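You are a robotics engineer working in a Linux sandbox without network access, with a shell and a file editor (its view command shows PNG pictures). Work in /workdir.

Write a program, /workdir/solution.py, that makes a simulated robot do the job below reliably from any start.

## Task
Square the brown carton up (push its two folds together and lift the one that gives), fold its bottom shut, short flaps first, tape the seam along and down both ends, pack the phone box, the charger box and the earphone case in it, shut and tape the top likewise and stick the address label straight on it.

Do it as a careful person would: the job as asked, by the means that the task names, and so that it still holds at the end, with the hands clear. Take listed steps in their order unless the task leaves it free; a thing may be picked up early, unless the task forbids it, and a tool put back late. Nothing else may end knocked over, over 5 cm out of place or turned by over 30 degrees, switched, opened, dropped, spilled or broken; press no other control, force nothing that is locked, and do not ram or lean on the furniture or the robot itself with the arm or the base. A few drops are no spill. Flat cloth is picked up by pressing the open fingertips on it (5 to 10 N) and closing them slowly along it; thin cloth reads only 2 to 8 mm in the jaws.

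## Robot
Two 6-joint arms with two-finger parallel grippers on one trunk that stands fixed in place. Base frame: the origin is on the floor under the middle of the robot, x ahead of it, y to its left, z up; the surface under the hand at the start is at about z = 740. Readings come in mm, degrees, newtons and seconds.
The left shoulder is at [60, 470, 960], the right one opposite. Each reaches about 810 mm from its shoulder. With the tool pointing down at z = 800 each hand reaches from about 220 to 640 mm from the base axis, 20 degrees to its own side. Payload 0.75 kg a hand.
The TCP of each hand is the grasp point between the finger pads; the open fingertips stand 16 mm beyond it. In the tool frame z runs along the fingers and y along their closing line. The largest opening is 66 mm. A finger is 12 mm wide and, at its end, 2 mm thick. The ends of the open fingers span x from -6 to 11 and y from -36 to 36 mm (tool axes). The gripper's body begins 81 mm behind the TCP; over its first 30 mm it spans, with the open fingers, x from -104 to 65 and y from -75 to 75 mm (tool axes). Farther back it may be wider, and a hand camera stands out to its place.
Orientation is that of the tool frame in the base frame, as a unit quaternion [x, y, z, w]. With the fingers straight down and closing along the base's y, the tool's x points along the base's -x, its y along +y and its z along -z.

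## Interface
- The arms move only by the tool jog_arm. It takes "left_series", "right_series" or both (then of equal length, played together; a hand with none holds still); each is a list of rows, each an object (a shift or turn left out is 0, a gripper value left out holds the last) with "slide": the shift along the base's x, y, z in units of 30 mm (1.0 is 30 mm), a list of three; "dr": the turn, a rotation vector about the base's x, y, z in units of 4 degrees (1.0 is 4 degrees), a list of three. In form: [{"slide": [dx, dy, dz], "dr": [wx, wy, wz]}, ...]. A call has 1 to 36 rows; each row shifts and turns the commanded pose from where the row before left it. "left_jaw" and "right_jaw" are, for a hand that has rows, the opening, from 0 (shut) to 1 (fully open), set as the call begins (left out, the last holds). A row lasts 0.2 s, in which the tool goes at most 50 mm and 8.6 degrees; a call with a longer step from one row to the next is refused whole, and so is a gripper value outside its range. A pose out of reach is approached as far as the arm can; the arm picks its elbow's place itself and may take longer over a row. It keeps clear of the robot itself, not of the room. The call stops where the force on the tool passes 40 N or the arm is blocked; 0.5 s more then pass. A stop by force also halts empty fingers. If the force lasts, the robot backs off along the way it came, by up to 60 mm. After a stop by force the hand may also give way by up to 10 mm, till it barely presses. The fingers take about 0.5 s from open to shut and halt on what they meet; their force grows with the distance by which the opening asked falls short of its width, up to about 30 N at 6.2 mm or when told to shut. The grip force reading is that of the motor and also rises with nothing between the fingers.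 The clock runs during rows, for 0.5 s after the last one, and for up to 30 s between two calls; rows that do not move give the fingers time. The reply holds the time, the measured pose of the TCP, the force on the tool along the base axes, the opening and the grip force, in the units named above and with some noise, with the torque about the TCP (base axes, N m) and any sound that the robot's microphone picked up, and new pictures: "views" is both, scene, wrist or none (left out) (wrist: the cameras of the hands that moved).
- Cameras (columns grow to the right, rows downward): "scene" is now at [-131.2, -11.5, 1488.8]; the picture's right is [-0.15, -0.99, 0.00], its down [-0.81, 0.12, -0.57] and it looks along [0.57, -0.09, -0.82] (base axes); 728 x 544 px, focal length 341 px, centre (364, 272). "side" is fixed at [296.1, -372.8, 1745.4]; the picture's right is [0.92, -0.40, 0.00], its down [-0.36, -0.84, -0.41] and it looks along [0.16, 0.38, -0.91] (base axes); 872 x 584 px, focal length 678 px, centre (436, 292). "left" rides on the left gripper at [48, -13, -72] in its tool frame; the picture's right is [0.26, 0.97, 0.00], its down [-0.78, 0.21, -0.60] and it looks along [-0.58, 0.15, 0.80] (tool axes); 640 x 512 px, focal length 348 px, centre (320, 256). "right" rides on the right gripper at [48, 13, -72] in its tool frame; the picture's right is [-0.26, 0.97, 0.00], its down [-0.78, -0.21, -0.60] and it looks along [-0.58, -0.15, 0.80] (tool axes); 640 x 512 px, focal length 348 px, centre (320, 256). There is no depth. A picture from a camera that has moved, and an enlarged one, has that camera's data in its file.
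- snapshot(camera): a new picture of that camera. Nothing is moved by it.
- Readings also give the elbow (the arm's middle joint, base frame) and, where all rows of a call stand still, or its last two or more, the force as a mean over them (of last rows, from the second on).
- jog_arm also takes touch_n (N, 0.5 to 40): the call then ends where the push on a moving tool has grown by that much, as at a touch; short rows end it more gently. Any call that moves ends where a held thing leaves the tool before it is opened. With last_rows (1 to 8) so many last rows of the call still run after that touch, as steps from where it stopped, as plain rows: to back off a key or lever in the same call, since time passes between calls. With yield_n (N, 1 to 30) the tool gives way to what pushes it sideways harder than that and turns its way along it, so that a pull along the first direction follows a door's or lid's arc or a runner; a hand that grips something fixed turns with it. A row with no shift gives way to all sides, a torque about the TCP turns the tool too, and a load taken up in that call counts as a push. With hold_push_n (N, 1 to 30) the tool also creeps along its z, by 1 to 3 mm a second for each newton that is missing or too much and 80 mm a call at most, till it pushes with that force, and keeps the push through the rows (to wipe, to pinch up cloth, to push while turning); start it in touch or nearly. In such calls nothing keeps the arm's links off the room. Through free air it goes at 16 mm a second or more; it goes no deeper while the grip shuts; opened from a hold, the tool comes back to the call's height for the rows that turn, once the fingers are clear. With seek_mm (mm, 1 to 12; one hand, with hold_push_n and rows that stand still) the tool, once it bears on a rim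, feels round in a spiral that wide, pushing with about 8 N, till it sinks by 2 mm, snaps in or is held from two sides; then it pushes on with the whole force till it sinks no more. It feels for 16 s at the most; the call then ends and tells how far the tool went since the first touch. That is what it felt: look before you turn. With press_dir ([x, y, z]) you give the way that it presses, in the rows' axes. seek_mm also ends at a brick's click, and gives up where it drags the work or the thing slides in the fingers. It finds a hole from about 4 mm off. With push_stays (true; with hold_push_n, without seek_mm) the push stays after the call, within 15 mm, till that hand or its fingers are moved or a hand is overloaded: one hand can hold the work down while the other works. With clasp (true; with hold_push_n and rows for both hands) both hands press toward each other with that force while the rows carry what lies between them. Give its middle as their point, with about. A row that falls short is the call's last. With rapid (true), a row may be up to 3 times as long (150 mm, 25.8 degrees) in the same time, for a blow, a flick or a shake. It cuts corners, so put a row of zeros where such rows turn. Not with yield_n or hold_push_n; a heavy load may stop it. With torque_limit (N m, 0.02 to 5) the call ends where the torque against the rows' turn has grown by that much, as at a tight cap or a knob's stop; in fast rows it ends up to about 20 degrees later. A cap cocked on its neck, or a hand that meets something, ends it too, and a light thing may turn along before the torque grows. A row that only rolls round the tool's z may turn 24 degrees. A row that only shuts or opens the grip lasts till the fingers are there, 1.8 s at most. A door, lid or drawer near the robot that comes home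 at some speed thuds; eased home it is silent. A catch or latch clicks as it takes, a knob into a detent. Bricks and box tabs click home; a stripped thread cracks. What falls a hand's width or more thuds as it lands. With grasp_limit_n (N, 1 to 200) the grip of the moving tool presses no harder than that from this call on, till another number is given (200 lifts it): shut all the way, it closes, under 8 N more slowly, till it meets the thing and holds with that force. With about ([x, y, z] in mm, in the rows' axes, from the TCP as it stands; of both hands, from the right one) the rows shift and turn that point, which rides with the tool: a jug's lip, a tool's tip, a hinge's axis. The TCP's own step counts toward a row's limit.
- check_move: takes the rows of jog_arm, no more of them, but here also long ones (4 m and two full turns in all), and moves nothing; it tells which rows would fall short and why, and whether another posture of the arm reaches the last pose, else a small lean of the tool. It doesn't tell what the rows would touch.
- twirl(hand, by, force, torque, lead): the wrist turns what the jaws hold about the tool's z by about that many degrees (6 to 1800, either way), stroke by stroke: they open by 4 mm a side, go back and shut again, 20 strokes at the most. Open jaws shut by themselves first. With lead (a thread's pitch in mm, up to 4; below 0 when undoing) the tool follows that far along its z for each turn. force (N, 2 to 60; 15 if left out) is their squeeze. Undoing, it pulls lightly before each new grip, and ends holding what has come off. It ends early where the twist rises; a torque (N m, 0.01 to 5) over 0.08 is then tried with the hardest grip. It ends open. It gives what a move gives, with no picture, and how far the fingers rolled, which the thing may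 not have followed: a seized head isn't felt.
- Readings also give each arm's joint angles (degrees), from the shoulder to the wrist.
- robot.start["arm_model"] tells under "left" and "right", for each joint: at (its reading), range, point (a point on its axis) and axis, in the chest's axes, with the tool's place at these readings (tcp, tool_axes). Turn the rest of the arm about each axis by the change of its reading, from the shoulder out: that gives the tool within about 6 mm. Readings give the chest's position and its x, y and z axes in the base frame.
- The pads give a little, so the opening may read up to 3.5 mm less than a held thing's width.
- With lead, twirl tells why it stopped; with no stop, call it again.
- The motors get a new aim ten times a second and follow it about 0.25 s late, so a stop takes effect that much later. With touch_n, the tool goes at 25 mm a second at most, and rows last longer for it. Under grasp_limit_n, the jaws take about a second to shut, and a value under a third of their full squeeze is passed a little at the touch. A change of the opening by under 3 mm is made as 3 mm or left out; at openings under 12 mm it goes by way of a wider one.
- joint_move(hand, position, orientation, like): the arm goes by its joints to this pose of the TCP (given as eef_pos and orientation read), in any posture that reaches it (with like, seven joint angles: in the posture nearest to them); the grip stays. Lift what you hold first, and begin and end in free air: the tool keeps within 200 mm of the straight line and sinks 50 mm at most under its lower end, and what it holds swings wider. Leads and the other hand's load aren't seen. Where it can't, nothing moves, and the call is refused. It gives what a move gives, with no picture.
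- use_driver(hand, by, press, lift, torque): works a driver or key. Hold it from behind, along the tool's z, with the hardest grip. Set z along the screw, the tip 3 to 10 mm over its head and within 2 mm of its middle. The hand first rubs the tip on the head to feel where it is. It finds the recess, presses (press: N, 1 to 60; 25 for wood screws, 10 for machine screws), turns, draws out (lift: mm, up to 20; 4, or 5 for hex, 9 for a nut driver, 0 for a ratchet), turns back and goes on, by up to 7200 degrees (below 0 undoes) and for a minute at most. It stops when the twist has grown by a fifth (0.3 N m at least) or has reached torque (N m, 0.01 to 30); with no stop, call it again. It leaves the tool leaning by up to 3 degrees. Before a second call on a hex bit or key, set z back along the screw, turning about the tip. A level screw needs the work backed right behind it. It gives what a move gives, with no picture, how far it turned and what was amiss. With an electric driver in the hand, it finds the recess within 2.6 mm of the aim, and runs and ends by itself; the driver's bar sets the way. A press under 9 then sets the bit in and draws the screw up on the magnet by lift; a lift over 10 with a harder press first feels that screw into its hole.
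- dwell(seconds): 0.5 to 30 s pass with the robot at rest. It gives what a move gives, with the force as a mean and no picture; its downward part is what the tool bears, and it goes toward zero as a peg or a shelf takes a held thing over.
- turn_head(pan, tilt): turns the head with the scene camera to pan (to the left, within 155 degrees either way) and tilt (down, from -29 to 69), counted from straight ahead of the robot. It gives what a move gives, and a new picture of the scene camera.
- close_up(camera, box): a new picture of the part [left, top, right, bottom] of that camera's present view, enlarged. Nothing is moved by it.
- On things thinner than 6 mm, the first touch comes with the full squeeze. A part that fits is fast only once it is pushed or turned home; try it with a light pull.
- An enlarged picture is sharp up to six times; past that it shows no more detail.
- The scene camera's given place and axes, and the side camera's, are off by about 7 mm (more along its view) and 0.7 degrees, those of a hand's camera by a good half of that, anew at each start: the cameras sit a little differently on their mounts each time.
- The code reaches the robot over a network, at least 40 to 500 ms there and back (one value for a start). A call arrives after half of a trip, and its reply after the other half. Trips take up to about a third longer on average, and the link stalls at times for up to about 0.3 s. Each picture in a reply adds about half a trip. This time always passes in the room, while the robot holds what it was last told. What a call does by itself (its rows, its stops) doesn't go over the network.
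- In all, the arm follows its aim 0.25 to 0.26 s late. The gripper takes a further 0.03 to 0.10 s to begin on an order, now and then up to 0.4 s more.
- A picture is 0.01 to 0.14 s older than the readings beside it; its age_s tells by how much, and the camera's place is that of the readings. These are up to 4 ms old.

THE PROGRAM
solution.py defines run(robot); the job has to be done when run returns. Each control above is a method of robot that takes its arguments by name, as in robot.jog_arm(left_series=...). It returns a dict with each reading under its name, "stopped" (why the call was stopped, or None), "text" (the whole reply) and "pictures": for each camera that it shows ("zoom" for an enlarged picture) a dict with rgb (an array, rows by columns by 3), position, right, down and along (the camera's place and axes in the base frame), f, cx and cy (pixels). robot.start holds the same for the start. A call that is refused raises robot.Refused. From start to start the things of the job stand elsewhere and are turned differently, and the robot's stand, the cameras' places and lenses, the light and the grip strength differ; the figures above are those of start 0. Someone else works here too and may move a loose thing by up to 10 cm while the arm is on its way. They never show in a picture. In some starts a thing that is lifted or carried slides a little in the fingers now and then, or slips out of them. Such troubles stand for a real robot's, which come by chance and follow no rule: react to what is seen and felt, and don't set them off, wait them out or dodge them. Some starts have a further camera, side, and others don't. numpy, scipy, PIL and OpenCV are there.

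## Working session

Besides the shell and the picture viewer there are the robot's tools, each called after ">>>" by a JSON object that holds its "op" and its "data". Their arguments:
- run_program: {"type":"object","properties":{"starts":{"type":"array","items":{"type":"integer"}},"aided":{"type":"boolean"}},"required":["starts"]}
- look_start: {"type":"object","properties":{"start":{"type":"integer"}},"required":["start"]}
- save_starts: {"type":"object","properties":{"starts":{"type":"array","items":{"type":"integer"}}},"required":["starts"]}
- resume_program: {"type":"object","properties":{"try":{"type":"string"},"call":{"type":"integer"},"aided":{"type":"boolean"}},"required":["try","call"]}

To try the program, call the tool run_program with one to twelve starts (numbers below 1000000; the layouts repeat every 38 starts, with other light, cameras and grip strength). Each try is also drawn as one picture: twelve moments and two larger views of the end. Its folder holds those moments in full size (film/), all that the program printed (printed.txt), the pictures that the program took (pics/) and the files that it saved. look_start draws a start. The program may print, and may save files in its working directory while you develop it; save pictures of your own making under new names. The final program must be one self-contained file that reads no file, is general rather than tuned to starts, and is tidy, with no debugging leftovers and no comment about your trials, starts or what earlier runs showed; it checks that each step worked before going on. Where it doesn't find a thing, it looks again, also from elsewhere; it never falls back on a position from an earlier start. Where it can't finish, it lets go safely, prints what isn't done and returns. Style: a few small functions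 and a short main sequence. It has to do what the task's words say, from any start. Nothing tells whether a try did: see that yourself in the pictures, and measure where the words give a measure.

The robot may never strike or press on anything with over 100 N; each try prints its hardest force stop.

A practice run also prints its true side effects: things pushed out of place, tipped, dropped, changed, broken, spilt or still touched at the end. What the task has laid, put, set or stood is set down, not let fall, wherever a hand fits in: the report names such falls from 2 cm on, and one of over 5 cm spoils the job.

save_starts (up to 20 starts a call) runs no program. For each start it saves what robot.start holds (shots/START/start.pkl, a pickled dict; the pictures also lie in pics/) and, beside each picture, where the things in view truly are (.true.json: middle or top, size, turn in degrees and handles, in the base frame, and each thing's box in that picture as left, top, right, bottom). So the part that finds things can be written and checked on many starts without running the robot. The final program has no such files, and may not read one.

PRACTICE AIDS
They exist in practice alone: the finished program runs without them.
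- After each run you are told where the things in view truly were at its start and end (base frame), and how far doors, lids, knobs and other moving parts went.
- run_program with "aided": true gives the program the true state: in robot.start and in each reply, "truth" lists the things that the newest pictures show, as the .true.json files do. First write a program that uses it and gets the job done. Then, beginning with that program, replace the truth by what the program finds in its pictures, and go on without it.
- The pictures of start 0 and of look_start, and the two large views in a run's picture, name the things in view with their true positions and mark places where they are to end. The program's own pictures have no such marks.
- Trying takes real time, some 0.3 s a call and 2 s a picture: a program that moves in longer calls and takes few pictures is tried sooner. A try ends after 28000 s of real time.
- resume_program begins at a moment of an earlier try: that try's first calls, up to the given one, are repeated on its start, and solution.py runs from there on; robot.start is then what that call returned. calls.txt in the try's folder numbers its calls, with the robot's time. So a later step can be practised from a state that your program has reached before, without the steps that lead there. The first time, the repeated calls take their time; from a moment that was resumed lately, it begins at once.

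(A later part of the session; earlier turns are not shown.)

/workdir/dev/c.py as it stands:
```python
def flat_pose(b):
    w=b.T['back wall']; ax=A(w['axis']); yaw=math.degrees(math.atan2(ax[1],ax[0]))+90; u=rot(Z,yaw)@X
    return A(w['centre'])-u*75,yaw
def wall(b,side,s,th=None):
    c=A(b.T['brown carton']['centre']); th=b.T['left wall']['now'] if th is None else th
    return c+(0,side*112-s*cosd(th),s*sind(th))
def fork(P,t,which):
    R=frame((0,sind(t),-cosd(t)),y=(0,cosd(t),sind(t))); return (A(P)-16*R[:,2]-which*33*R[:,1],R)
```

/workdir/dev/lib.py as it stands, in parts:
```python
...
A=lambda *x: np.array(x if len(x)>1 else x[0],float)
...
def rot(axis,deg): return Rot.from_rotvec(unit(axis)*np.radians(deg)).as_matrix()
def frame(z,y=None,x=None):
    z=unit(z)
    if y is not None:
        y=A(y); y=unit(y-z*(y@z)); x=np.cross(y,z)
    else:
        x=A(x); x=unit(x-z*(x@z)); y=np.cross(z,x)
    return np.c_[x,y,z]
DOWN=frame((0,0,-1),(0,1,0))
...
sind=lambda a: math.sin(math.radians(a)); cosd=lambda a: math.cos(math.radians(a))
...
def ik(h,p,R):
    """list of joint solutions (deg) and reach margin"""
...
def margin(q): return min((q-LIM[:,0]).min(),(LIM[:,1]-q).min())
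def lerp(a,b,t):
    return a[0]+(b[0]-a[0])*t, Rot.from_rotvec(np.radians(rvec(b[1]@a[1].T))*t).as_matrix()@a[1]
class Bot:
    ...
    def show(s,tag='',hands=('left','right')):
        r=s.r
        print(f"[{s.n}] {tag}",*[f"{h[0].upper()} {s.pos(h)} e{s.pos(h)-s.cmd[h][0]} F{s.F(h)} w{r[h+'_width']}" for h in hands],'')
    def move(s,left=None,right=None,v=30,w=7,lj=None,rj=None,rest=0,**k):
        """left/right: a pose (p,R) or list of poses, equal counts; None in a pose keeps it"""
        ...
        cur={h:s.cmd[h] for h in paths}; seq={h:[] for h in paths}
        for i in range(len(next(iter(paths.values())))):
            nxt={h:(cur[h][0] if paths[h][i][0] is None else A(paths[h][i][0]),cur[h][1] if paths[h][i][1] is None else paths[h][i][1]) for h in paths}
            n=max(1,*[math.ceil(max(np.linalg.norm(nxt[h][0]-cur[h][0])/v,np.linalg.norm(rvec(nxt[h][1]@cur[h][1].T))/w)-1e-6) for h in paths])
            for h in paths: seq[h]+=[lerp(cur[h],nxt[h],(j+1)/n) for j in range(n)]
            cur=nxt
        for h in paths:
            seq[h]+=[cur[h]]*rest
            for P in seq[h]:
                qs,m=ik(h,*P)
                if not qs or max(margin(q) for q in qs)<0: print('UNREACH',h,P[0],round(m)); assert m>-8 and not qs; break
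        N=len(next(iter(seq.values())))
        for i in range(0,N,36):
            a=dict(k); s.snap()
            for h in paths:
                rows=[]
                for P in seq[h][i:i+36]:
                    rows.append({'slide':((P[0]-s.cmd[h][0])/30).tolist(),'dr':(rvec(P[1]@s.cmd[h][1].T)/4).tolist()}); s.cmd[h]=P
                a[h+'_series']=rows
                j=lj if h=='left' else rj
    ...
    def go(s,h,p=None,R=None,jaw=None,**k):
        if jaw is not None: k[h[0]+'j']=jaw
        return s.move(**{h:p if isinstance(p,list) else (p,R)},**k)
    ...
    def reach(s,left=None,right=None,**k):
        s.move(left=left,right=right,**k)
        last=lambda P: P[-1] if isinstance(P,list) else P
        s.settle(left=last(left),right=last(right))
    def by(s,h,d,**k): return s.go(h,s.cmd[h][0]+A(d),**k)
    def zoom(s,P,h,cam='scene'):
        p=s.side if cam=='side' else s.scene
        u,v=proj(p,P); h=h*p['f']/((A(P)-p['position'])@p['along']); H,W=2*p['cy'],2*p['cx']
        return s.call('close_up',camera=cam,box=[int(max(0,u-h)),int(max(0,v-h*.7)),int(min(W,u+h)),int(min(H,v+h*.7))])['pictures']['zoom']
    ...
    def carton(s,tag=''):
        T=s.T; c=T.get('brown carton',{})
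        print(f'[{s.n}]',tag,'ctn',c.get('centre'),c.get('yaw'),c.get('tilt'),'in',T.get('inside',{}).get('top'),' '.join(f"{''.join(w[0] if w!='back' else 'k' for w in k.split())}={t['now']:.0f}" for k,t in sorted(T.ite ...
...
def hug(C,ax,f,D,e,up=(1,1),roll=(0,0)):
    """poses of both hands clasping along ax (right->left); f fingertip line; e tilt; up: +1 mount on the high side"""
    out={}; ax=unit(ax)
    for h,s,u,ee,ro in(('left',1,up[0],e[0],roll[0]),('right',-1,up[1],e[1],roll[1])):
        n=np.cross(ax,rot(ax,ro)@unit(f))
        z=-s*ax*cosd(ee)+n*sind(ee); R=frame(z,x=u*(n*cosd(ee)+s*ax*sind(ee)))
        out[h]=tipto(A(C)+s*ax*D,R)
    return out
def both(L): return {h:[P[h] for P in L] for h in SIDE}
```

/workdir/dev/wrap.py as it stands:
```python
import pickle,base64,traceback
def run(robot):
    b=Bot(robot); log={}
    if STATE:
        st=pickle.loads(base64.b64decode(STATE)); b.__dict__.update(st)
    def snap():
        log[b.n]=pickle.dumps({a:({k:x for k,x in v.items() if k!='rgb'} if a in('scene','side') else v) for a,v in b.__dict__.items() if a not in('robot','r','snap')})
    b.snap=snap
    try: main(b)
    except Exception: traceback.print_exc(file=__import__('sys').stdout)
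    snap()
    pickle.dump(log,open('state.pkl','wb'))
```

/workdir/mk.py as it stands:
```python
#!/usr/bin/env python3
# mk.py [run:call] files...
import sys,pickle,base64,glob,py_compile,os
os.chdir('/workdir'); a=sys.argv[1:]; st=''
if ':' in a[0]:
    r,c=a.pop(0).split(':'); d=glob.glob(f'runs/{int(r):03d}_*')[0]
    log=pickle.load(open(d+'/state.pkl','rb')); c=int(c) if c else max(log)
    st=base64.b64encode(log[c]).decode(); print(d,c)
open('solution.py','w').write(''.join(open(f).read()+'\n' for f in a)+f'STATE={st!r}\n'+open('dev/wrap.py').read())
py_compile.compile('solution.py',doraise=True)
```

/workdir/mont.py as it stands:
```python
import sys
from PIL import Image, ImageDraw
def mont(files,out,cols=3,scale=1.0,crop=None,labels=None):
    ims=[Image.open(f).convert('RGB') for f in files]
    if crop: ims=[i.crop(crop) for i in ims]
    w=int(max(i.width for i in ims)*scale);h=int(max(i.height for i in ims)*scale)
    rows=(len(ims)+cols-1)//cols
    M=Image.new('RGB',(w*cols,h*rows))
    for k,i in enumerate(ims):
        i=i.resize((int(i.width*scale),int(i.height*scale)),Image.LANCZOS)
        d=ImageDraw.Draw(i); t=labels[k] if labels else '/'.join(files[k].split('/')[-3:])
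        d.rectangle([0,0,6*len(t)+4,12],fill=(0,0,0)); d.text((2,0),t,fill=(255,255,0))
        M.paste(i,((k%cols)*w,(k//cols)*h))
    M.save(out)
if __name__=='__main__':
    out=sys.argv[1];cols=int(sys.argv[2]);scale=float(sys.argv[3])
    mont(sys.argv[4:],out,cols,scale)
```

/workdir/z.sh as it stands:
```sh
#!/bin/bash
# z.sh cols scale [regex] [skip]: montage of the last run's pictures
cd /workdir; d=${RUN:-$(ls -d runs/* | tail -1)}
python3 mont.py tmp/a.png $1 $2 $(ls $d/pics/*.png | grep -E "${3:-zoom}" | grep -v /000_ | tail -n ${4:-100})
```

```bash
cd /workdir && ls runs; for r in 022 020 019; do echo == $r; cat runs/${r}_*/printed.txt | cut -c1-210 | head -40; done; cat runs/022_*/calls.txt | cut -c1-100 | tail -30
```

```text
002_start1
004_start25
005_start25
006_start25
007_start25
008_start25
009_start25
010_start25
011_start25
012_start25
013_start25
014_start25
015_start25
016_start25
017_start25
018_start25
019_start25
020_start25
021_start25
022_start25
023_start25
024_start25
025_start25
== 022
[ 385.5 -225.   751. ] 268.8542371618249
[11] down L [387.2 -10.  774.8] e[ 1.7 -7.7 21. ] F[-2.8  0.8 16.7] w53.2 R [ 382.7 -438.2  756.8] e[-2.8  1.   6.5] F[-3.5 -1.   6.5] w52.8 
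[12] squeeze L [389.5 -34.2 761.8] e[4.  4.1 8. ] F[-6.5  9.1 11. ] w52.8 R [ 384.6 -436.   756.9] e[ -0.9 -22.8   6.6] F[ -8.9 -16.6  19. ] w50.8 
[13] 30 ctn [391.0, -154.0, 761.0] -92.0 10 in [349.0, -140.0, 836.0] kw=178 lw=2
[13]  L [391.2 -33.4 761.7] e[5.7 4.9 7.9] F[-5.1 10.6 10.7] w52.1 R [ 384.8 -419.9  824.2] e[ -0.7 -18.1  -0.7] F[-0.2 -9.7 -5.3] w52.8 
[14] 60 ctn [396.0, -155.0, 742.0] -91.0 0 in [354.0, -154.0, 818.0] kw=125 lw=55
[14]  L [395.3 -30.4 762. ] e[9.8 7.9 8.2] F[-3.3  9.3 12.1] w52.8 R [ 384.1 -362.4  879.4] e[-1.4 -6.4 -2.2] F[ 0.4 -3.2 -5.3] w52.8 
[15] 90 ctn [396.0, -157.0, 742.0] -91.0 0 in [354.0, -156.0, 818.0] kw=94 lw=86
[15]  L [396.2 -30.2 761.6] e[10.7  8.1  7.8] F[-3.   8.1 11.6] w53.2 R [ 385.8 -288.1  907.2] e[ 0.3 -4.1  6.3] F[-4.9 -4.1  4.7] w52.8 
[16] rolled ctn [395.0, -158.0, 744.0] -92.0 1 in [353.0, -155.0, 821.0] kw=89 lw=91
[16]  L [397.4 -30.3 762.3] e[11.9  8.   8.5] F[-3.9 10.7  9.7] w53.2 R [ 385.4 -287.9  905.9] e[  9.5 -22.4  -4.2] F[ 7.6 -9.2 -2.1] w51.8 
[18] roof ctn [396.0, -158.0, 742.0] -91.0 0 in [354.0, -158.0, 818.0] kw=86 lw=94 rw=94
[18]  L [400.3 -28.7 763.1] e[14.8  9.6  9.3] F[-3.2 10.9 11.5] w52.8 R [ 390.3 -281.1  911.5] e[  9.1 -23.6   4.6] F[ -8.2 -13.3   5.6] w51.4 
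[20] left off ctn [392.0, -149.0, 742.0] -91.0 0 in [350.0, -149.0, 818.0] kw=80 lw=100 rw=100
[21] bent ctn [393.0, -122.0, 742.0] -91.0 0 in [351.0, -121.0, 818.0] kw=45 lw=135 rw=135
[21]  L [381.4 114.  847.7] e[-4.1  2.3 -6.1] F[ 6.5 -3.6 -5.2] w52.8 R [ 381.8 -154.8  865.8] e[ 0.6 -5.5  3.7] F[-9.2 -7.   3.1] w52.8 
[22] back ctn [393.0, -119.0, 742.0] -91.0 0 in [351.0, -118.0, 818.0] kw=89 lw=91 rw=91
[23] free ctn [393.0, -119.0, 742.0] -91.0 0 in [351.0, -118.0, 818.0] kw=100 lw=80 rw=80
[24] pre ctn [393.0, -119.0, 742.0] -91.0 0 in [351.0, -118.0, 818.0] kw=100 lw=80 rw=80
[27]  ctn [393.0, -119.0, 742.0] -91.0 0 in [351.0, -118.0, 818.0] kw=100 lw=80 rw=80
[28] 100 L [394.  -11.1 823. ] e[ 1.   7.3 -1.5] F[-5.4  6.5  4.7] w52.8 R [ 390.4 -250.3  823.7] e[-2.6 -2.9 -0.8] F[ 2.1 -1.9 -7.5] w52.8 
[28]  ctn [397.0, -116.0, 771.0] -89.0 15 in [355.0, -97.0, 845.0] kw=125 lw=55 rw=55
[29] lift L [393.4 -14.  906.4] e[  0.4   4.4 -18.1] F[ 0.9  0.9 -6.8] w52.8 R [ 390.7 -248.9  921.3] e[-2.3 -1.5 -3.2] F[ 1.1  0.  -7.4] w52.8 
[29]  ctn [398.0, -104.0, 780.0] -88.0 21 in [355.0, -78.0, 852.0] kw=123 lw=57 rw=57
[30] rolled L [402.2 -51.7 912.9] e[1.5 2.3 2.9] F[ 0.8 -1.3  2.6] w52.8 R [ 401.6 -283.4  916. ] e[0.9 2.6 6. ] F[2.3 0.  2.4] w52.8 
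[30]  ctn [393.0, -106.0, 742.0] -86.0 0 in [351.0, -109.0, 818.0] kw=118 lw=62 rw=62
[32] down L [399.9 -52.6 863.2] e[-0.7  1.4  1.2] F[-5.4  4.2  6.3] w52.8 R [ 399.7 -283.7  868. ] e[-0.9  2.3  6. ] F[-5.3  0.   4.5] w52.8 
[32]  ctn [388.0, -59.0, 742.0] -86.0 0 in [346.0, -62.0, 818.0] kw=146 lw=34 rw=62
[33] free ctn [386.0, -48.0, 742.0] -86.0 0 in [344.0, -51.0, 818.0] kw=139 lw=41 rw=62
== 020
[8] drag L [398.9 -59.5 769.5] e[23.9  9.7  8.7] F[ 9.6 -4.8  6.4] w52.5 R [ 377.9 -364.5  769.7] e[2.9 2.7 6.4] F[ 7.6  0.7 -0.3] w53.2 
[8]  ctn [398.0, -149.0, 742.0] -92.0 0 in [356.0, -147.0, 818.0] kw=178 lw=2
[ 389.7 -224.   751. ] 269.42706130231653
[15] squeeze L [392.7 -24.8 763.7] e[  2.5 -10.4  31.6] F[-7.1  5.9 25.4] w53.2 R [ 392.9 -417.9  758.6] e[-1.3 -1.4  4.9] F[ 3.1 -2.2 -0.6] w52.8 
[16] 15 ctn [387.0, -145.0, 751.0] -90.0 5 in [345.0, -138.0, 827.0] kw=178 lw=2
[16]  L [393.2 -24.4 763.3] e[  3.  -10.   31.2] F[-8.2  9.6 27.9] w52.8 R [ 393.6 -414.   791.7] e[ -0.6 -15.8  -2.4] F[ 3.  -8.5 -6.9] w52.8 
[17] 30 ctn [386.0, -143.0, 761.0] -90.0 10 in [344.0, -130.0, 836.0] kw=178 lw=2
[17]  L [393.7 -24.  763.3] e[ 3.5 -9.6 31.2] F[-7.6  9.9 28.9] w52.8 R [ 394.4 -408.2  824.8] e[  0.2 -22.8  -2.8] F[  0.8 -12.6  -4.7] w52.8 
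[18] 45 ctn [385.0, -141.0, 767.0] -91.0 13 in [343.0, -123.0, 841.0] kw=172 lw=8
[18]  L [394.2 -23.5 763.2] e[ 4.  -9.1 31.1] F[-8.7  9.5 30.2] w52.8 R [ 397.9 -397.9  858.5] e[  3.7 -31.6  -0.5] F[  0.  -15.3  -3.2] w52.8 
[19] 60 ctn [383.0, -147.0, 742.0] -92.0 0 in [341.0, -145.0, 819.0] kw=122 lw=58
[19]  L [394.7 -23.3 763.4] e[ 4.5 -8.9 31.3] F[-6.1  7.8 27.6] w53.9 R [ 393.2 -346.5  882.4] e[-1.  -7.6 -2.6] F[ 2.6 -3.4 -6.5] w53.2 
[20] 75 ctn [382.0, -149.0, 742.0] -92.0 0 in [340.0, -148.0, 818.0] kw=106 lw=74
[20]  L [394.9 -22.8 762.8] e[ 4.7 -8.4 30.7] F[-3.3  5.3 25.3] w53.2 R [ 394.5 -311.6  898.6] e[ 0.3 -7.9 -1. ] F[ 1.7 -3.5 -2.1] w53.2 
[21] 90 ctn [379.0, -152.0, 743.0] -92.0 1 in [337.0, -149.0, 820.0] kw=90 lw=90
[21]  L [395.1 -22.8 762.6] e[ 4.9 -8.4 30.5] F[-3.6  3.6 25.3] w53.2 R [ 393.3 -270.8  908.5] e[-0.9 -4.9  3.9] F[-4.9 -4.3  1.2] w52.8 
[22]  ctn [367.0, -74.0, 742.0] -88.0 0 in [325.0, -76.0, 818.0] kw=148 lw=32
[24] press L [ 366.3 -124.6  832. ] e[-0.7  2.1  1.2] F[ 0.4 -2.2  4.1] w52.8 R [ 392.3 -266.1  909. ] e[-1.9 -0.2  4.4] F[-4.6 -2.1  1. ] w52.8 
[25] left holds ctn [367.0, -72.0, 742.0] -88.0 0 in [325.0, -73.0, 818.0] kw=156 lw=24
[27] bent ctn [366.0, -68.0, 742.0] -89.0 0 in [324.0, -69.0, 818.0] kw=161 lw=19
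[27]  L [365.8 113.  859.5] e[-1.2  2.9 -3.2] F[ 6.2 -4.4 -3. ] w52.8 R [ 398.7 -399.5  950.1] e[-1.3  0.5  0.1] F[ 5.5 -0.3 -2.8] w52.8 
[28] free ctn [366.0, -68.0, 742.0] -89.0 0 in [324.0, -69.0, 818.0] kw=161 lw=19
[29] pre ctn [367.0, -68.0, 745.0] -89.0 2 in [325.0, -71.0, 822.0] kw=170 lw=10
[31]  L [366.8   3.7 773.5] e[-2.9  3.6  2.3] F[-5.3  5.4  4.3] w52.8 R [ 365.6 -284.1  773.1] e[-4.2  2.   7.6] F[-4.2 -1.1  5.5] w52.8 
[31]  ctn [367.0, -68.0, 744.0] -89.0 1 in [325.0, -70.0, 821.0] kw=174 lw=6
[32] 108 L [362.8 -13.2 775.3] e[-3.2  5.1  1.5] F[-4.4  5.8  4.6] w52.8 R [ 363.5 -261.9  773.2] e[-2.5  1.4 -0.6] F[ 5.3 -0.8 -9. ] w52.8 
[32]  ctn [367.0, -68.0, 742.0] -89.0 0 in [325.0, -69.0, 818.0] kw=175 lw=5
[33] 100 L [362.2 -22.2 775.4] e[-3.8  4.1  1.6] F[-5.2  5.7  4.6] w52.8 R [ 362.5 -254.9  773.6] e[-3.5  0.4 -0.2] F[ 2.5  0.5 -6.7] w52.8 
[33]  ctn [367.0, -68.0, 742.0] -89.0 0 in [325.0, -69.0, 818.0] kw=174 lw=6
[34] lift L [363.6 -23.4 862.3] e[ -2.4   2.9 -11.5] F[ 6.2 -6.7 -6.2] w52.8 R [ 365.4 -254.5  873.3] e[-0.6  0.8 -0.5] F[ 6.4  1.3 -7.1] w52.8 
[34]  ctn [367.0, -68.0, 742.0] -89.0 0 in [325.0, -69.0, 818.0] kw=174 lw=6
[35] rolled L [401.8 -50.7 905.9] e[ 1.1  3.3 -4.1] F[ 3.5 -3.1 -0.6] w52.8 R [ 400.2 -282.5  911.4] e[-0.5  3.5  1.4] F[ 6.2 -0.3 -7.4] w52.8 
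[35]  ctn [367.0, -68.0, 742.0] -89.0 0 in [325.0, -69.0, 818.0] kw=174 lw=6
[37] down L [400.2 -51.  860.7] e[-0.4  3.  -1.3] F[-6.2  5.4  5.1] w52.8 R [ 397.9 -283.7  869. ] e[-2.7  2.3  7. ] F[-5.2 -0.3  5.5] w52.8 
[37]  ctn [367.0, -68.0, 742.0] -89.0 0 in [325.0, -69.0, 818.0] kw=174 lw=6
[38] free L [398.8  -1.5 852.5] e[ -1.8   2.5 -13.5] F[ 6.  -6.3 -7.5] w52.8 R [ 398.5 -332.5  870.6] e[-2.1  3.5  4.6] F[-4.8  0.9  4.1] w52.8 
[38]  ctn [367.0, -68.0, 742.0] -89.0 0 in [325.0, -69.0, 818.0] kw=174 lw=6
== 019
[7] press L [429.7 -59.9 769.7] e[-0.3 -0.7 10.9] F[-2.3  3.9 12.7] w53.2 R [ 431.5 -357.8  769.6] e[ 1.5 -0.6  8.3] F[ 1.4 -1.8  4.8] w52.8 
[8] drag L [409.3 -53.9 769.5] e[19.3  5.3 10.7] F[ 9.6 -7.1  6.5] w52.5 R [ 395.6 -356.7  769.7] e[5.6 0.5 8.4] F[8.7 1.4 2.5] w52.5 
[8]  ctn [408.0, -143.0, 742.0] -92.0 0 in [365.0, -142.0, 818.0] kw=178 lw=2
[ 398.7 -217.   751. ] 269.42706130231653
STOP 16 stopped in row 20 (right hand): the force on the tool passed its limit at 40 N (the readings are from after the stop); the commanded pose is now the measured one
[16]  ctn [412.0, -141.0, 745.0] -91.0 2 in [370.0, -139.0, 821.0] kw=146 lw=34
[16]  L [404.9 -18.8 762.9] e[13.6 16.5  1.1] F[-3.5  3.1  2.9] w52.8 R [ 407.7 -384.5  848. ] e[0. 0. 0.] F[ 3.6 -2.   2. ] w52.8 stopped in row 20 (right hand): the force on the tool passed its limit at 40 N 
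[17]  ctn [412.0, -130.0, 742.0] -90.0 0 in [370.0, -130.0, 818.0] kw=174 lw=6
UNREACH left [ 407.9 -158.5  841.3] 1
UNREACH left [ 412.  -204.3  804. ] -39
[19] press L [ 421.4 -142.1  805. ] e[ 9.4 62.2 36.8] F[ 3.8 -5.4  1. ] w52.8 R [ 406.8 -381.8  847.5] e[-0.9  2.7 -0.5] F[ 1.5 -0.5  0.3] w52.8 
[20] left holds ctn [412.0, -130.0, 742.0] -90.0 0 in [370.0, -130.0, 818.0] kw=174 lw=6
UNREACH left [ 412.  -204.3  768.2] -40
[22] bent ctn [412.0, -130.0, 742.0] -90.0 0 in [370.0, -130.0, 818.0] kw=174 lw=6
[22]  L [421.4 113.8 896.2] e[ 9.4 61.7 33.5] F[ 9.4 -5.2 -3.7] w52.8 R [ 398.7 -398.8  944.2] e[-1.3  1.2 -5.8] F[ 2.4 -0.2 -3.5] w52.8 
[23] free ctn [412.0, -130.0, 742.0] -90.0 0 in [370.0, -130.0, 818.0] kw=174 lw=6
[24] pre ctn [412.0, -130.0, 744.0] -90.0 1 in [370.0, -132.0, 821.0] kw=178 lw=2
UNREACH left [ 404.7 -125.9  714.7] 43
UNREACH left [ 400.8 -123.1  703.3] 44
UNREACH left [ 393.5 -119.8  692. ] 48
STOP 28 stopped in row 1 (right hand): the force on the tool passed its limit at 40 N (the readings are from after the stop); the commanded pose is now the measured one
[28]  L [420.2 -64.  770.6] e[0. 0. 0.] F[-3.1  3.1  1.5] w52.8 R [ 406.1 -332.3  764.5] e[0. 0. 0.] F[ 2.8 -1.   1.6] w52.8 stopped in row 1 (right hand): the force on the tool passed its limit at 40 N (the re
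[28]  ctn [412.0, -130.0, 742.0] -90.0 0 in [370.0, -130.0, 819.0] kw=178 lw=2
[29] 108 L [415.7 -86.9 769.2] e[ 3.7 -2.9 11.7] F[-5.6  6.2  8. ] w52.8 R [ 415.8 -331.6  763.7] e[ 3.8 -2.6  6.2] F[ 2.3 -2.2 10.9] w52.8 
[29]  ctn [412.0, -130.0, 742.0] -90.0 0 in [370.0, -130.0, 819.0] kw=178 lw=2
[30] 100 L [415.7 -94.5 770.6] e[ 3.7 -2.5 13.1] F[-6.   6.9  8.3] w52.8 R [ 415.  -323.   763.6] e[ 3.  -2.   6.1] F[ 2.7 -1.1  8.2] w52.8 
[30]  ctn [412.0, -130.0, 743.0] -90.0 1 in [370.0, -131.0, 820.0] kw=178 lw=2
[31] lift L [411.8 -92.5 843.3] e[ -0.2  -0.5 -14.2] F[ 8.7 -9.2 -7.1] w52.8 R [ 413.3 -322.5  851.2] e[ 1.3 -1.5 -6.3] F[ 7.2 -1.3 -6.6] w52.8 
[31]  ctn [412.0, -130.0, 742.0] -90.0 0 in [370.0, -130.0, 818.0] kw=178 lw=2
[32] rolled L [402.5 -57.7 899.7] e[  1.8  -3.7 -10.3] F[ 7.6 -7.4 -8.2] w52.8 R [ 401.9 -286.8  903.1] e[ 1.2 -0.8 -6.9] F[ 6.6 -1.3 -7.8] w52.8 
[32]  ctn [412.0, -130.0, 742.0] -90.0 0 in [370.0, -130.0, 818.0] kw=178 lw=2
[34] down L [401.9 -57.2 866.5] e[ 1.3 -3.2  4.5] F[-5.7  6.   5.7] w52.8 R [ 399.9 -286.7  864. ] e[-0.7 -0.7  2. ] F[-5.2 -0.4  5.4] w52.8 
[34]  ctn [412.0, -130.0, 742.0] -90.0 0 in [370.0, -130.0, 818.0] kw=178 lw=2
[35] free L [400.6  -7.6 859.1] e[ 0.  -3.6 -6.9] F[ 6.9 -6.  -8.9] w52.8 R [ 400.8 -336.2  865.8] e[ 0.2 -0.2 -0.2] F[-4.5  1.7  4.8] w52.8 
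[35]  ctn [412.0, -130.0, 742.0] -90.0 0 in [370.0, -130.0, 818.0] kw=178 lw=2
6 10.3 s jog_arm
7 12.1 s jog_arm
8 14.3 s jog_arm
9 15.9 s jog_arm
10 17.4 s jog_arm
11 19.7 s jog_arm
12 22.6 s jog_arm
13 24.9 s jog_arm
14 28.0 s jog_arm
15 31.3 s jog_arm
16 34.3 s jog_arm
17 34.6 s close_up
18 37.4 s jog_arm
19 37.8 s close_up
20 40.7 s jog_arm
21 45.2 s jog_arm
22 49.6 s jog_arm
23 52.2 s jog_arm
24 55.9 s jog_arm
25 57.1 s jog_arm
26 58.2 s jog_arm
27 59.3 s jog_arm
28 62.4 s jog_arm
29 65.5 s jog_arm
30 72.0 s jog_arm
31 72.3 s close_up
32 75.4 s jog_arm
33 78.3 s jog_arm
34 78.7 s close_up
35 79.2 s close_up
```

```bash
cd /workdir && cat > dev/e12.py <<'E'
def main(b):
    th=b.T['left wall']['now']; C=(wall(b,1,100)+wall(b,-1,100))/2
    H=lambda C,a,D:hug(C,Y,rot(Y,a)@X,D,(25-a/4,0),roll=(0,-90))
    P=H(C,0,150)
    print(C,[ik('right',*H(C,a,100)['right'])[0] for a in (0,90)])
    b.move(left=[(None,None),P['left']],right=[(b.cmd['right'][0]+(0,-110,0),None),P['right']],v=25,rj=1); b.carton('pre')
    b.reach(**H(C,0,130)); b.carton(); D=102
    b.move(**H(C,0,D),v=4,rest=2); b.show(str(D)); b.carton(); b.zoom(C,250)
    b.move(**H(C+(0,0,90),0,D),v=10,rest=1); b.show('lift'); b.carton()
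    C2=A(430,-170,910)
    b.move(**both([H(C+(0,0,90)+(C2-C-(0,0,90))*a/90,a,D) for a in range(10,91,10)]),w=5,rest=1); b.show('rolled'); b.carton()
    b.zoom(C2,250)
    b.move(**H((430,-170,862),90,D),v=6,rest=1); b.show('down'); b.carton()
    b.move(**H((430,-170,866),90,150),v=6,rest=1); b.carton('free')
    b.zoom(C2,250);b.zoom(C2,250,'side')
E
./mk.py 22:23 dev/lib.py dev/c.py dev/e12.py
```

```text
runs/022_start25 23
```

>>> {"op": "resume_program", "data": {"try": "022_start25", "call": 23, "aided": true}}

```text
start 25: the program ran to its end; ended at 59 s after 3 calls; force stops 0; side effects: none; picture: runs/026_start25/film.png
truly, at the start (base frame, mm): brown carton middle [430.0, -145.0, 742.0], turned -90.0 degrees; phone box middle [320.0, 80.0, 757.0], turned -88.0 degrees; brown carton inside top [388.0, -145.0, 818.0], turned -90.0 degrees; charger box middle [396.0, 152.0, 757.0], turned 4.0 degrees; earphone case middle [604.0, -40.0, 752.0], turned -114.0 degrees; address label middle [585.0, 80.0, 815.0], turned -90.0 degrees; brown carton back wall middle [430.0, -295.0, 751.0], turned to 178.0 degrees (shut 90.0, open 0.0); brown carton back top flap middle [516.0, -295.0, 751.0], turned to 0.0 degrees (shut 90.0, open 0.0); brown carton back bottom flap middle [344.0, -295.0, 751.0], turned to 0.0 degrees (shut 90.0, open 0.0); brown carton front top flap middle [516.0, -145.0, 742.0], turned to 0.0 degrees (shut 90.0, open 0.0); brown carton left wall middle [430.0, -110.0, 748.0], turned to 2.0 degrees (shut 90.0, open 0.0); brown carton left top flap middle [512.0, -110.0, 748.0], turned to 0.0 degrees (shut 90.0, open 0.0); brown carton front bottom flap middle [344.0, -145.0, 742.0], turned to 0.0 degrees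 (shut 90.0, open 0.0); brown carton left bottom flap middle [348.0, -110.0, 748.0], turned to 0.0 degrees (shut 90.0, open 0.0); blue tape gun middle [464.0, -543.0, 769.0], turned 5.0 degrees; yellow test lead middle [325.0, 336.0, 743.0]
truly, at the end (base frame, mm): brown carton middle [393.0, -119.0, 742.0], turned -91.0 degrees; phone box middle [306.0, 128.0, 757.0], turned -88.0 degrees; brown carton inside top [351.0, -118.0, 818.0], turned -91.0 degrees; charger box middle [396.0, 152.0, 757.0], turned 4.0 degrees; earphone case middle [604.0, -40.0, 752.0], turned -114.0 degrees; address label middle [585.0, 80.0, 815.0], turned -90.0 degrees; brown carton left wall middle [395.0, -21.0, 818.0], turned to 79.6 degrees (shut 90.0, open 0.0); brown carton left bottom flap middle [312.0, -19.0, 818.0], turned to 0.0 degrees (shut 90.0, open 0.0); brown carton right wall middle [391.0, -244.0, 817.0], turned to 79.6 degrees (shut 90.0, open 0.0); brown carton left top flap middle [477.0, -22.0, 818.0], turned to 0.0 degrees (shut 90.0, open 0.0); brown carton right top flap middle [473.0, -246.0, 817.0], turned to -0.0 degrees (shut 90.0, open 0.0); brown carton right bottom flap middle [308.0, -243.0, 817.0], turned to -0.0 degrees (shut 90.0, open 0.0); brown carton back wall middle [393.0, -146.0, 893.0], turned to 100.4 degrees (shut 90.0, open 0.0); brown carton back top flap middle [479.0, -147.0, 893.0], turned to 0.0 degrees (shut 90.0, open 0.0); brown carton back bottom flap middle [306.0, -144.0, 893.0], turned to 0.0 degrees (shut 90.0, open 0.0); brown carton front bottom flap middle [307.0, -118.0, 742.0], turned to 0.1 degrees (shut 90.0, open 0.0)
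truly, parts that move: brown carton back wall turns from 90 (shut) to 0 (open) degrees: 178 at the start, 45 to 178 on the way, 100.4 at the end; brown carton back top flap turns from 90 (shut) to 0 (open) degrees: 0 at the start, 0 to 0 on the way, 0 at the end; brown carton back bottom flap turns from 90 (shut) to 0 (open) degrees: 0 at the start, 0 to 0 on the way, 0 at the end; brown carton front top flap turns from 90 (shut) to 0 (open) degrees: 0 at the start, 0 to 0 on the way, 0 at the end; brown carton left wall turns from 90 (shut) to 0 (open) degrees: 2 at the start, 2 to 135 on the way, 79.6 at the end; brown carton left top flap turns from 90 (shut) to 0 (open) degrees: 0 at the start, 0 to 0 on the way, 0 at the end; brown carton front bottom flap turns from 90 (shut) to 0 (open) degrees: 0 at the start, 0 to 0.1 on the way, 0.1 at the end; brown carton left bottom flap turns from 90 (shut) to 0 (open) degrees: 0 at the start, 0 to 0 on the way, 0 at the end
[ 393.  -137.1  840.4] [[array([  2.9,  45. , 119.8,  92.8,  89.2, 105.2]), array([  2.9,  45. , 119.8, -87.2, -89.2, -74.8])], [array([   2.9,   45. ,  119.8,   92.8,   89.2, -164.8]), array([  2.9,  45. , 119.8, -87.2, -89.2,  15.2])]]
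[24] pre ctn [393.0, -119.0, 742.0] -91.0 0 in [351.0, -118.0, 818.0] kw=100 lw=80 rw=80
UNREACH right [ 402.6 -221.3  705.6] 176
Traceback (most recent call last):
  File "solution.py", line 171, in run
    try: main(b)
         ~~~~^^^
  File "solution.py", line 152, in main
    b.reach(**H(C,0,130)); b.carton(); D=102
    ~~~~~~~^^^^^^^^^^^^^^
  File "solution.py", line 115, in reach
    s.settle(left=last(left),right=last(right))
    ~~~~~~~~^^^^^^^^^^^^^^^^^^^^^^^^^^^^^^^^^^^
  File "solution.py", line 111, in settle
    s.move(**fix,**k)
    ~~~~~~^^^^^^^^^^^
  File "solution.py", line 84, in move
    if not qs or max(margin(q) for q in qs)<0: print('UNREACH',h,P[0],round(m)); assert m>-8 and not qs; break
                                                                                        ^^^^^^^^^^^^^^^
AssertionError
```

```bash
cd /workdir && tail -5 runs/026_start25/calls.txt | cut -c1-200; ls runs/026_start25 runs/026_start25/film
```

```text
22 49.6 s jog_arm
23 52.2 s jog_arm
24 55.8 s jog_arm
25 56.8 s jog_arm
26 58.3 s jog_arm
runs/026_start25:
calls.txt
film
film.png
printed.txt
solution.py
state.pkl

runs/026_start25/film:
00_0s.png
01_5s.png
02_10s.png
03_16s.png
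04_23s.png
05_28s.png
06_28s.png
07_34s.png
08_41s.png
09_50s.png
10_56s.png
11_59s.png
```

View /workdir/runs/026_start25/film.png

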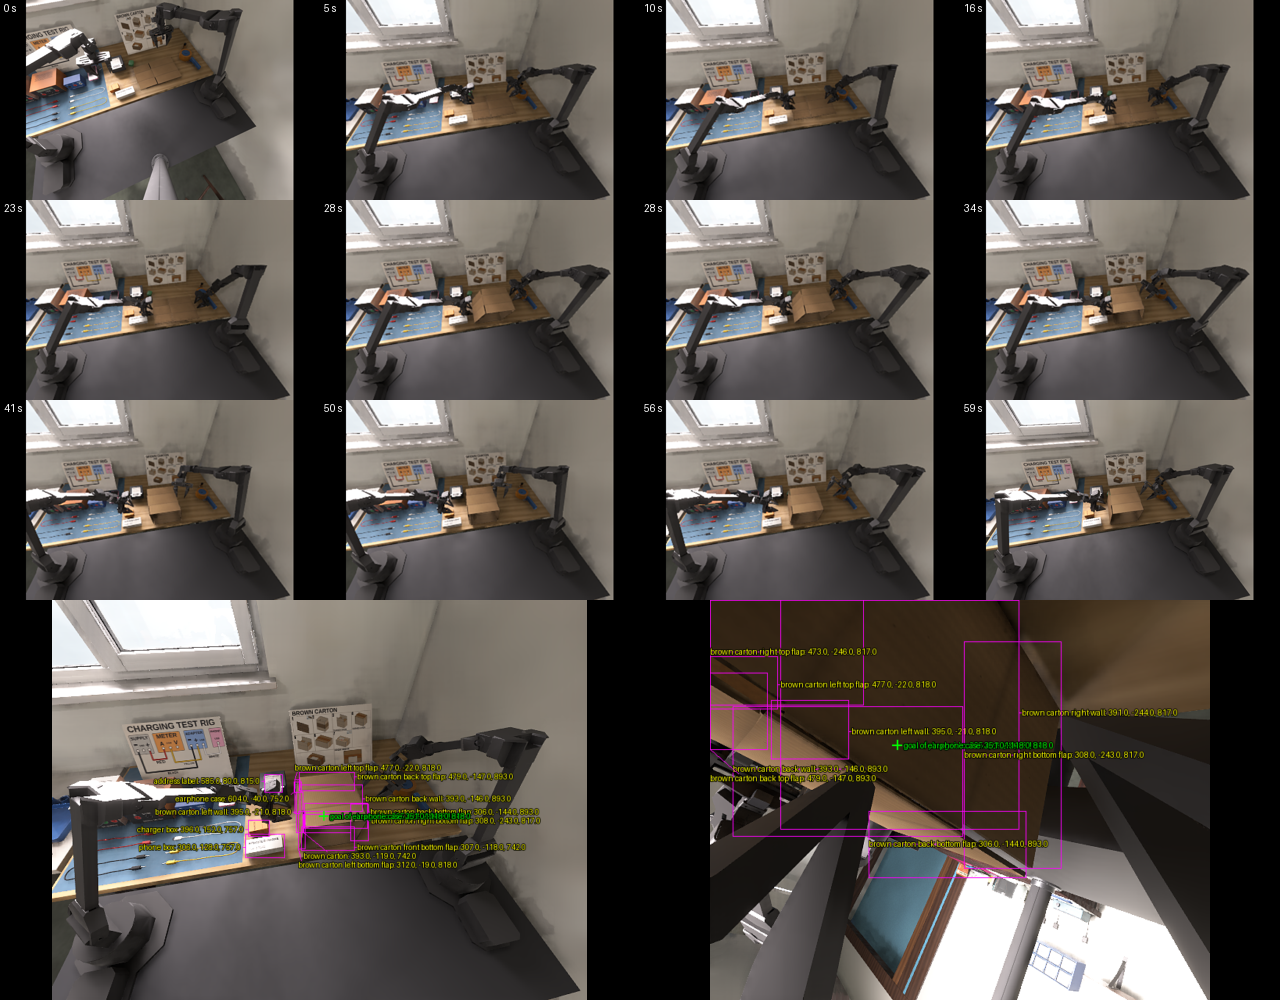

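```bash
cd /workdir && python3 - <<'E'
s=open('dev/lib.py').read()
old=s[s.index("            for P in seq[h]:\n                qs,m"):s.index("        N=len(next(iter(seq.values())))")]
new='''            q,bad=track(h,s.q(h),seq[h])
            if bad: print('UNREACH',h,bad); assert k.pop('anyway',0)
'''
s=s.replace(old,new)
s=s.replace("def lerp(a,b,t):",'''def track(h,q,poses):
    for P in poses:
        qs,m=ik(h,*P)
        if not qs: return q,f'reach {P[0]} {m:.0f}'
        qs=[q+(c-q+180)%360-180 for c in qs]; n=min(qs,key=lambda c:np.abs(c-q).sum())
        if margin(n)<0 or np.abs(n-q).max()>45: return n,f'joint {P[0]} {q} {n}'
        q=n
    return q,None
def lerp(a,b,t):''')
open('dev/lib.py','w').write(s)
E
cat > dev/e12.py <<'E'
def main(b):
    print(b.q('left'),b.q('right'))
    f=b.T['back bottom flap']; P=A(f['centre'])+(-5,-20,0); be=40
    Rb=lambda be: frame((cosd(be),0,-sind(be)),x=(0,-1,0))
    R=Rb(be)
    b.move(left=[(b.cmd['left'][0]+(0,20,120),None),((330,200,1050),DOWN)],right=[(b.cmd['right'][0]+(0,0,40),None),(P-R[:,2]*60+(-20,0,70),R)],rj=1)
    b.reach(right=(P-R[:,2]*60+(-20,0,0),R)); b.go('right',P,v=15); b.carton('at'); b.zoom(P,200)
    b.by('right',(0,0,0),jaw=0,rest=3); b.carton('shut'); b.show(); b.zoom(P,200)
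    c=A(b.T['brown carton']['centre']); piv=A(c[0]+122,P[1],740)
    for a0 in (0,30,60):
        b.go('right',[(piv+rot(Y,a)@(P-piv)+(-120*a/90,0,0),Rb(be+(90-be)*a/90)) for a in range(a0+5,a0+31,5)],v=20); b.carton(str(a0+30)); b.zoom(piv+(-70,0,120),250)
    b.by('right',(0,0,80),v=10,rest=4); b.carton('hang'); b.zoom(piv+(-70,0,120),250)
    b.by('right',(0,0,-80),v=10,rest=2); b.carton('down'); b.show()
    b.by('right',(0,0,0),jaw=1,rest=3); b.carton('open')
    b.by('right',(0,0,80),v=15); b.carton('free'); b.zoom(piv+(-70,0,120),250); b.zoom(piv+(-70,0,120),250,'side')
E
./mk.py 22:23 dev/lib.py dev/c.py dev/e12.py
```

```text
runs/022_start25 23
```

>>> {"op": "resume_program", "data": {"try": "022_start25", "call": 23, "aided": true}}

```text
start 25: the program ran to its end; ended at 70 s after 11 calls; force stops 0; side effects: post carton back bottom is still touched; picture: runs/027_start25/film.png
truly, at the start (base frame, mm): brown carton middle [430.0, -145.0, 742.0], turned -90.0 degrees; phone box middle [320.0, 80.0, 757.0], turned -88.0 degrees; brown carton inside top [388.0, -145.0, 818.0], turned -90.0 degrees; charger box middle [396.0, 152.0, 757.0], turned 4.0 degrees; earphone case middle [604.0, -40.0, 752.0], turned -114.0 degrees; address label middle [585.0, 80.0, 815.0], turned -90.0 degrees; brown carton back wall middle [430.0, -295.0, 751.0], turned to 178.0 degrees (shut 90.0, open 0.0); brown carton back top flap middle [516.0, -295.0, 751.0], turned to 0.0 degrees (shut 90.0, open 0.0); brown carton back bottom flap middle [344.0, -295.0, 751.0], turned to 0.0 degrees (shut 90.0, open 0.0); brown carton front top flap middle [516.0, -145.0, 742.0], turned to 0.0 degrees (shut 90.0, open 0.0); brown carton left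 wall middle [430.0, -110.0, 748.0], turned to 2.0 degrees (shut 90.0, open 0.0); brown carton left top flap middle [512.0, -110.0, 748.0], turned to 0.0 degrees (shut 90.0, open 0.0); brown carton front bottom flap middle [344.0, -145.0, 742.0], turned to 0.0 degrees (shut 90.0, open 0.0); brown carton left bottom flap middle [348.0, -110.0, 748.0], turned to 0.0 degrees (shut 90.0, open 0.0); blue tape gun middle [464.0, -543.0, 769.0], turned 5.0 degrees; yellow test lead middle [325.0, 336.0, 743.0]
truly, at the end (base frame, mm): brown carton middle [378.0, -70.0, 848.0], turned -87.0 degrees; phone box middle [306.0, 128.0, 757.0], turned -88.0 degrees; brown carton inside top [424.0, -67.0, 922.0], turned -87.0 degrees; charger box middle [396.0, 152.0, 757.0], turned 4.0 degrees; earphone case middle [604.0, -40.0, 752.0], turned -114.0 degrees; address label middle [585.0, 80.0, 815.0], turned -90.0 degrees; brown carton back bottom flap middle [465.0, -141.0, 992.0], turned to -14.9 degrees (shut 90.0, open 0.0); brown carton right bottom flap middle [404.0, -218.0, 951.0], turned to -0.0 degrees (shut 90.0, open 0.0); brown carton back wall middle [498.0, -138.0, 913.0], turned to 120.3 degrees (shut 90.0, open 0.0); brown carton right wall middle [444.0, -216.0, 880.0], turned to 59.7 degrees (shut 90.0, open 0.0); brown carton front bottom flap middle [336.0, -73.0, 923.0], turned to 0.1 degrees (shut 90.0, open 0.0); brown carton back top flap middle [541.0, -136.0, 838.0], turned to 0.0 degrees (shut 90.0, open 0.0); brown carton left bottom flap middle [392.0, 5.0, 953.0], turned to 0.0 degrees (shut 90.0, open 0.0); brown carton right top flap middle [485.0, -213.0, 808.0], turned to -0.0 degrees (shut 90.0, open 0.0); brown carton left wall middle [432.0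, 7.0, 881.0], turned to 59.7 degrees (shut 90.0, open 0.0); brown carton front top flap middle [422.0, -67.0, 773.0], turned to 2.1 degrees (shut 90.0, open 0.0)
truly, parts that move: brown carton back wall turns from 90 (shut) to 0 (open) degrees: 178 at the start, 100.4 to 178 on the way, 120.3 at the end; brown carton back top flap turns from 90 (shut) to 0 (open) degrees: 0 at the start, 0 to 0 on the way, 0 at the end; brown carton back bottom flap turns from 90 (shut) to 0 (open) degrees: 0 at the start, -30.5 to 0 on the way, -14.9 at the end; brown carton front top flap turns from 90 (shut) to 0 (open) degrees: 0 at the start, 0 to 3.9 on the way, 2.1 at the end; brown carton left wall turns from 90 (shut) to 0 (open) degrees: 2 at the start, 2 to 79.6 on the way, 59.7 at the end; brown carton left top flap turns from 90 (shut) to 0 (open) degrees: 0 at the start, 0 to 0 on the way, 0 at the end; brown carton front bottom flap turns from 90 (shut) to 0 (open) degrees: 0 at the start, 0 to 0.1 on the way, 0.1 at the end; brown carton left bottom flap turns from 90 (shut) to 0 (open) degrees: 0 at the start, 0 to 0 on the way, 0 at the end
[  34.2   25.2  109.    62.9   39.9 -104.4] [  22.7   21.1   83.    19.   100.5 -120.2]
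[27] at ctn [393.0, -119.0, 742.0] -91.0 0 in [351.0, -118.0, 818.0] kw=100 lw=80 rw=80
[29] shut ctn [393.0, -61.0, 745.0] -91.0 3 in [351.0, -118.0, 818.0] kbf=-30 kw=123 ftf=3 lw=57 rw=57
[29]  L [ 330.5  203.2 1051.9] e[0.5 3.2 1.9] F[-3.6  4.2 -1.8] w52.8 R [ 306.5 -165.1  902.8] e[ 5.5 -1.1  9.8] F[-1.  -3.2  5.4] w3.1 
[31] 30 ctn [357.0, -54.0, 812.0] -88.0 37 in [369.0, -53.0, 899.0] kbf=-20 kw=127 ftf=4 lw=53 rw=53
[33] 60 ctn [378.0, -70.0, 848.0] -87.0 60 in [424.0, -67.0, 922.0] kbf=-15 kw=120 ftf=2 lw=60 rw=60
UNREACH right reach [ 548. -164.  954.] -2
Traceback (most recent call last):
  File "solution.py", line 178, in run
    try: main(b)
         ~~~~^^^
  File "solution.py", line 163, in main
    b.go('right',[(piv+rot(Y,a)@(P-piv)+(-120*a/90,0,0),Rb(be+(90-be)*a/90)) for a in range(a0+5,a0+31,5)],v=20); b.carton(str(a0+30)); b.zoom(piv+(-70,0,120),250)
    ~~~~^^^^^^^^^^^^^^^^^^^^^^^^^^^^^^^^^^^^^^^^^^^^^^^^^^^^^^^^^^^^^^^^^^^^^^^^^^^^^^^^^^^^^^^^^^^^^^^^^^^^^^^^
  File "solution.py", line 112, in go
    return s.move(**{h:p if isinstance(p,list) else (p,R)},**k)
           ~~~~~~^^^^^^^^^^^^^^^^^^^^^^^^^^^^^^^^^^^^^^^^^^^^^^
  File "solution.py", line 91, in move
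    if bad: print('UNREACH',h,bad); assert k.pop('anyway',0)
                                           ~~~~~^^^^^^^^^^^^
AssertionError
```

```bash
cd /workdir && ./z.sh 4 0.5
```

```text
(no output)
```

View /workdir/tmp/a.png

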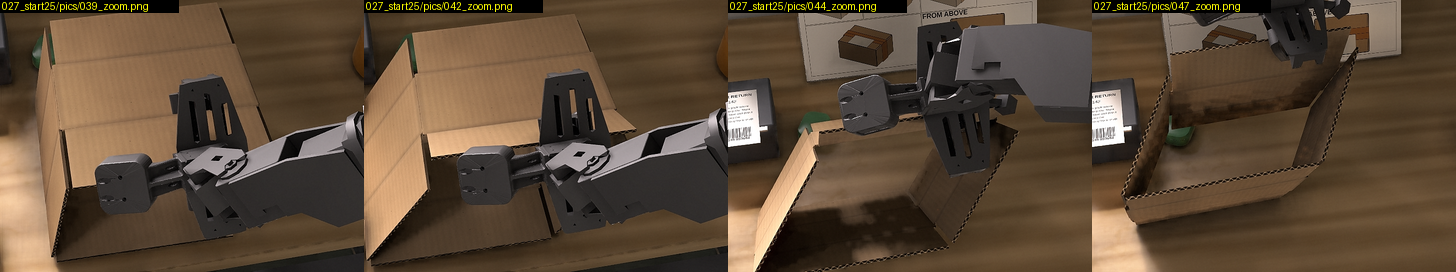

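```bash
cd /workdir && cat > dev/e12.py <<'E'
def main(b):
    Rb=lambda be: frame((cosd(be),0,-sind(be)),x=(0,-1,0))
    V=A(420,-170,860)
    b.go('right',(490,-220,990),Rb(80),v=15); b.carton(); b.zoom(V,250)
    b.go('right',(490,-220,990),Rb(100),v=15); b.carton(); b.zoom(V,250)
    b.go('right',(490,-220,955),Rb(90),v=15); b.carton(); b.show(); b.zoom(V,250)
    b.by('right',(0,0,0),jaw=1,rest=3); b.carton('open')
    b.by('right',(-20,0,80),v=15); b.carton('free'); b.zoom(V,250); b.zoom(V,250,'side')
    for k,t in b.T.items():
        if 'flap' in k or 'wall' in k: print(k,t['centre'],t['pivot'],t['axis'])
E
./mk.py 27:34 dev/lib.py dev/c.py dev/e12.py
```

```text
runs/027_start25 34
```

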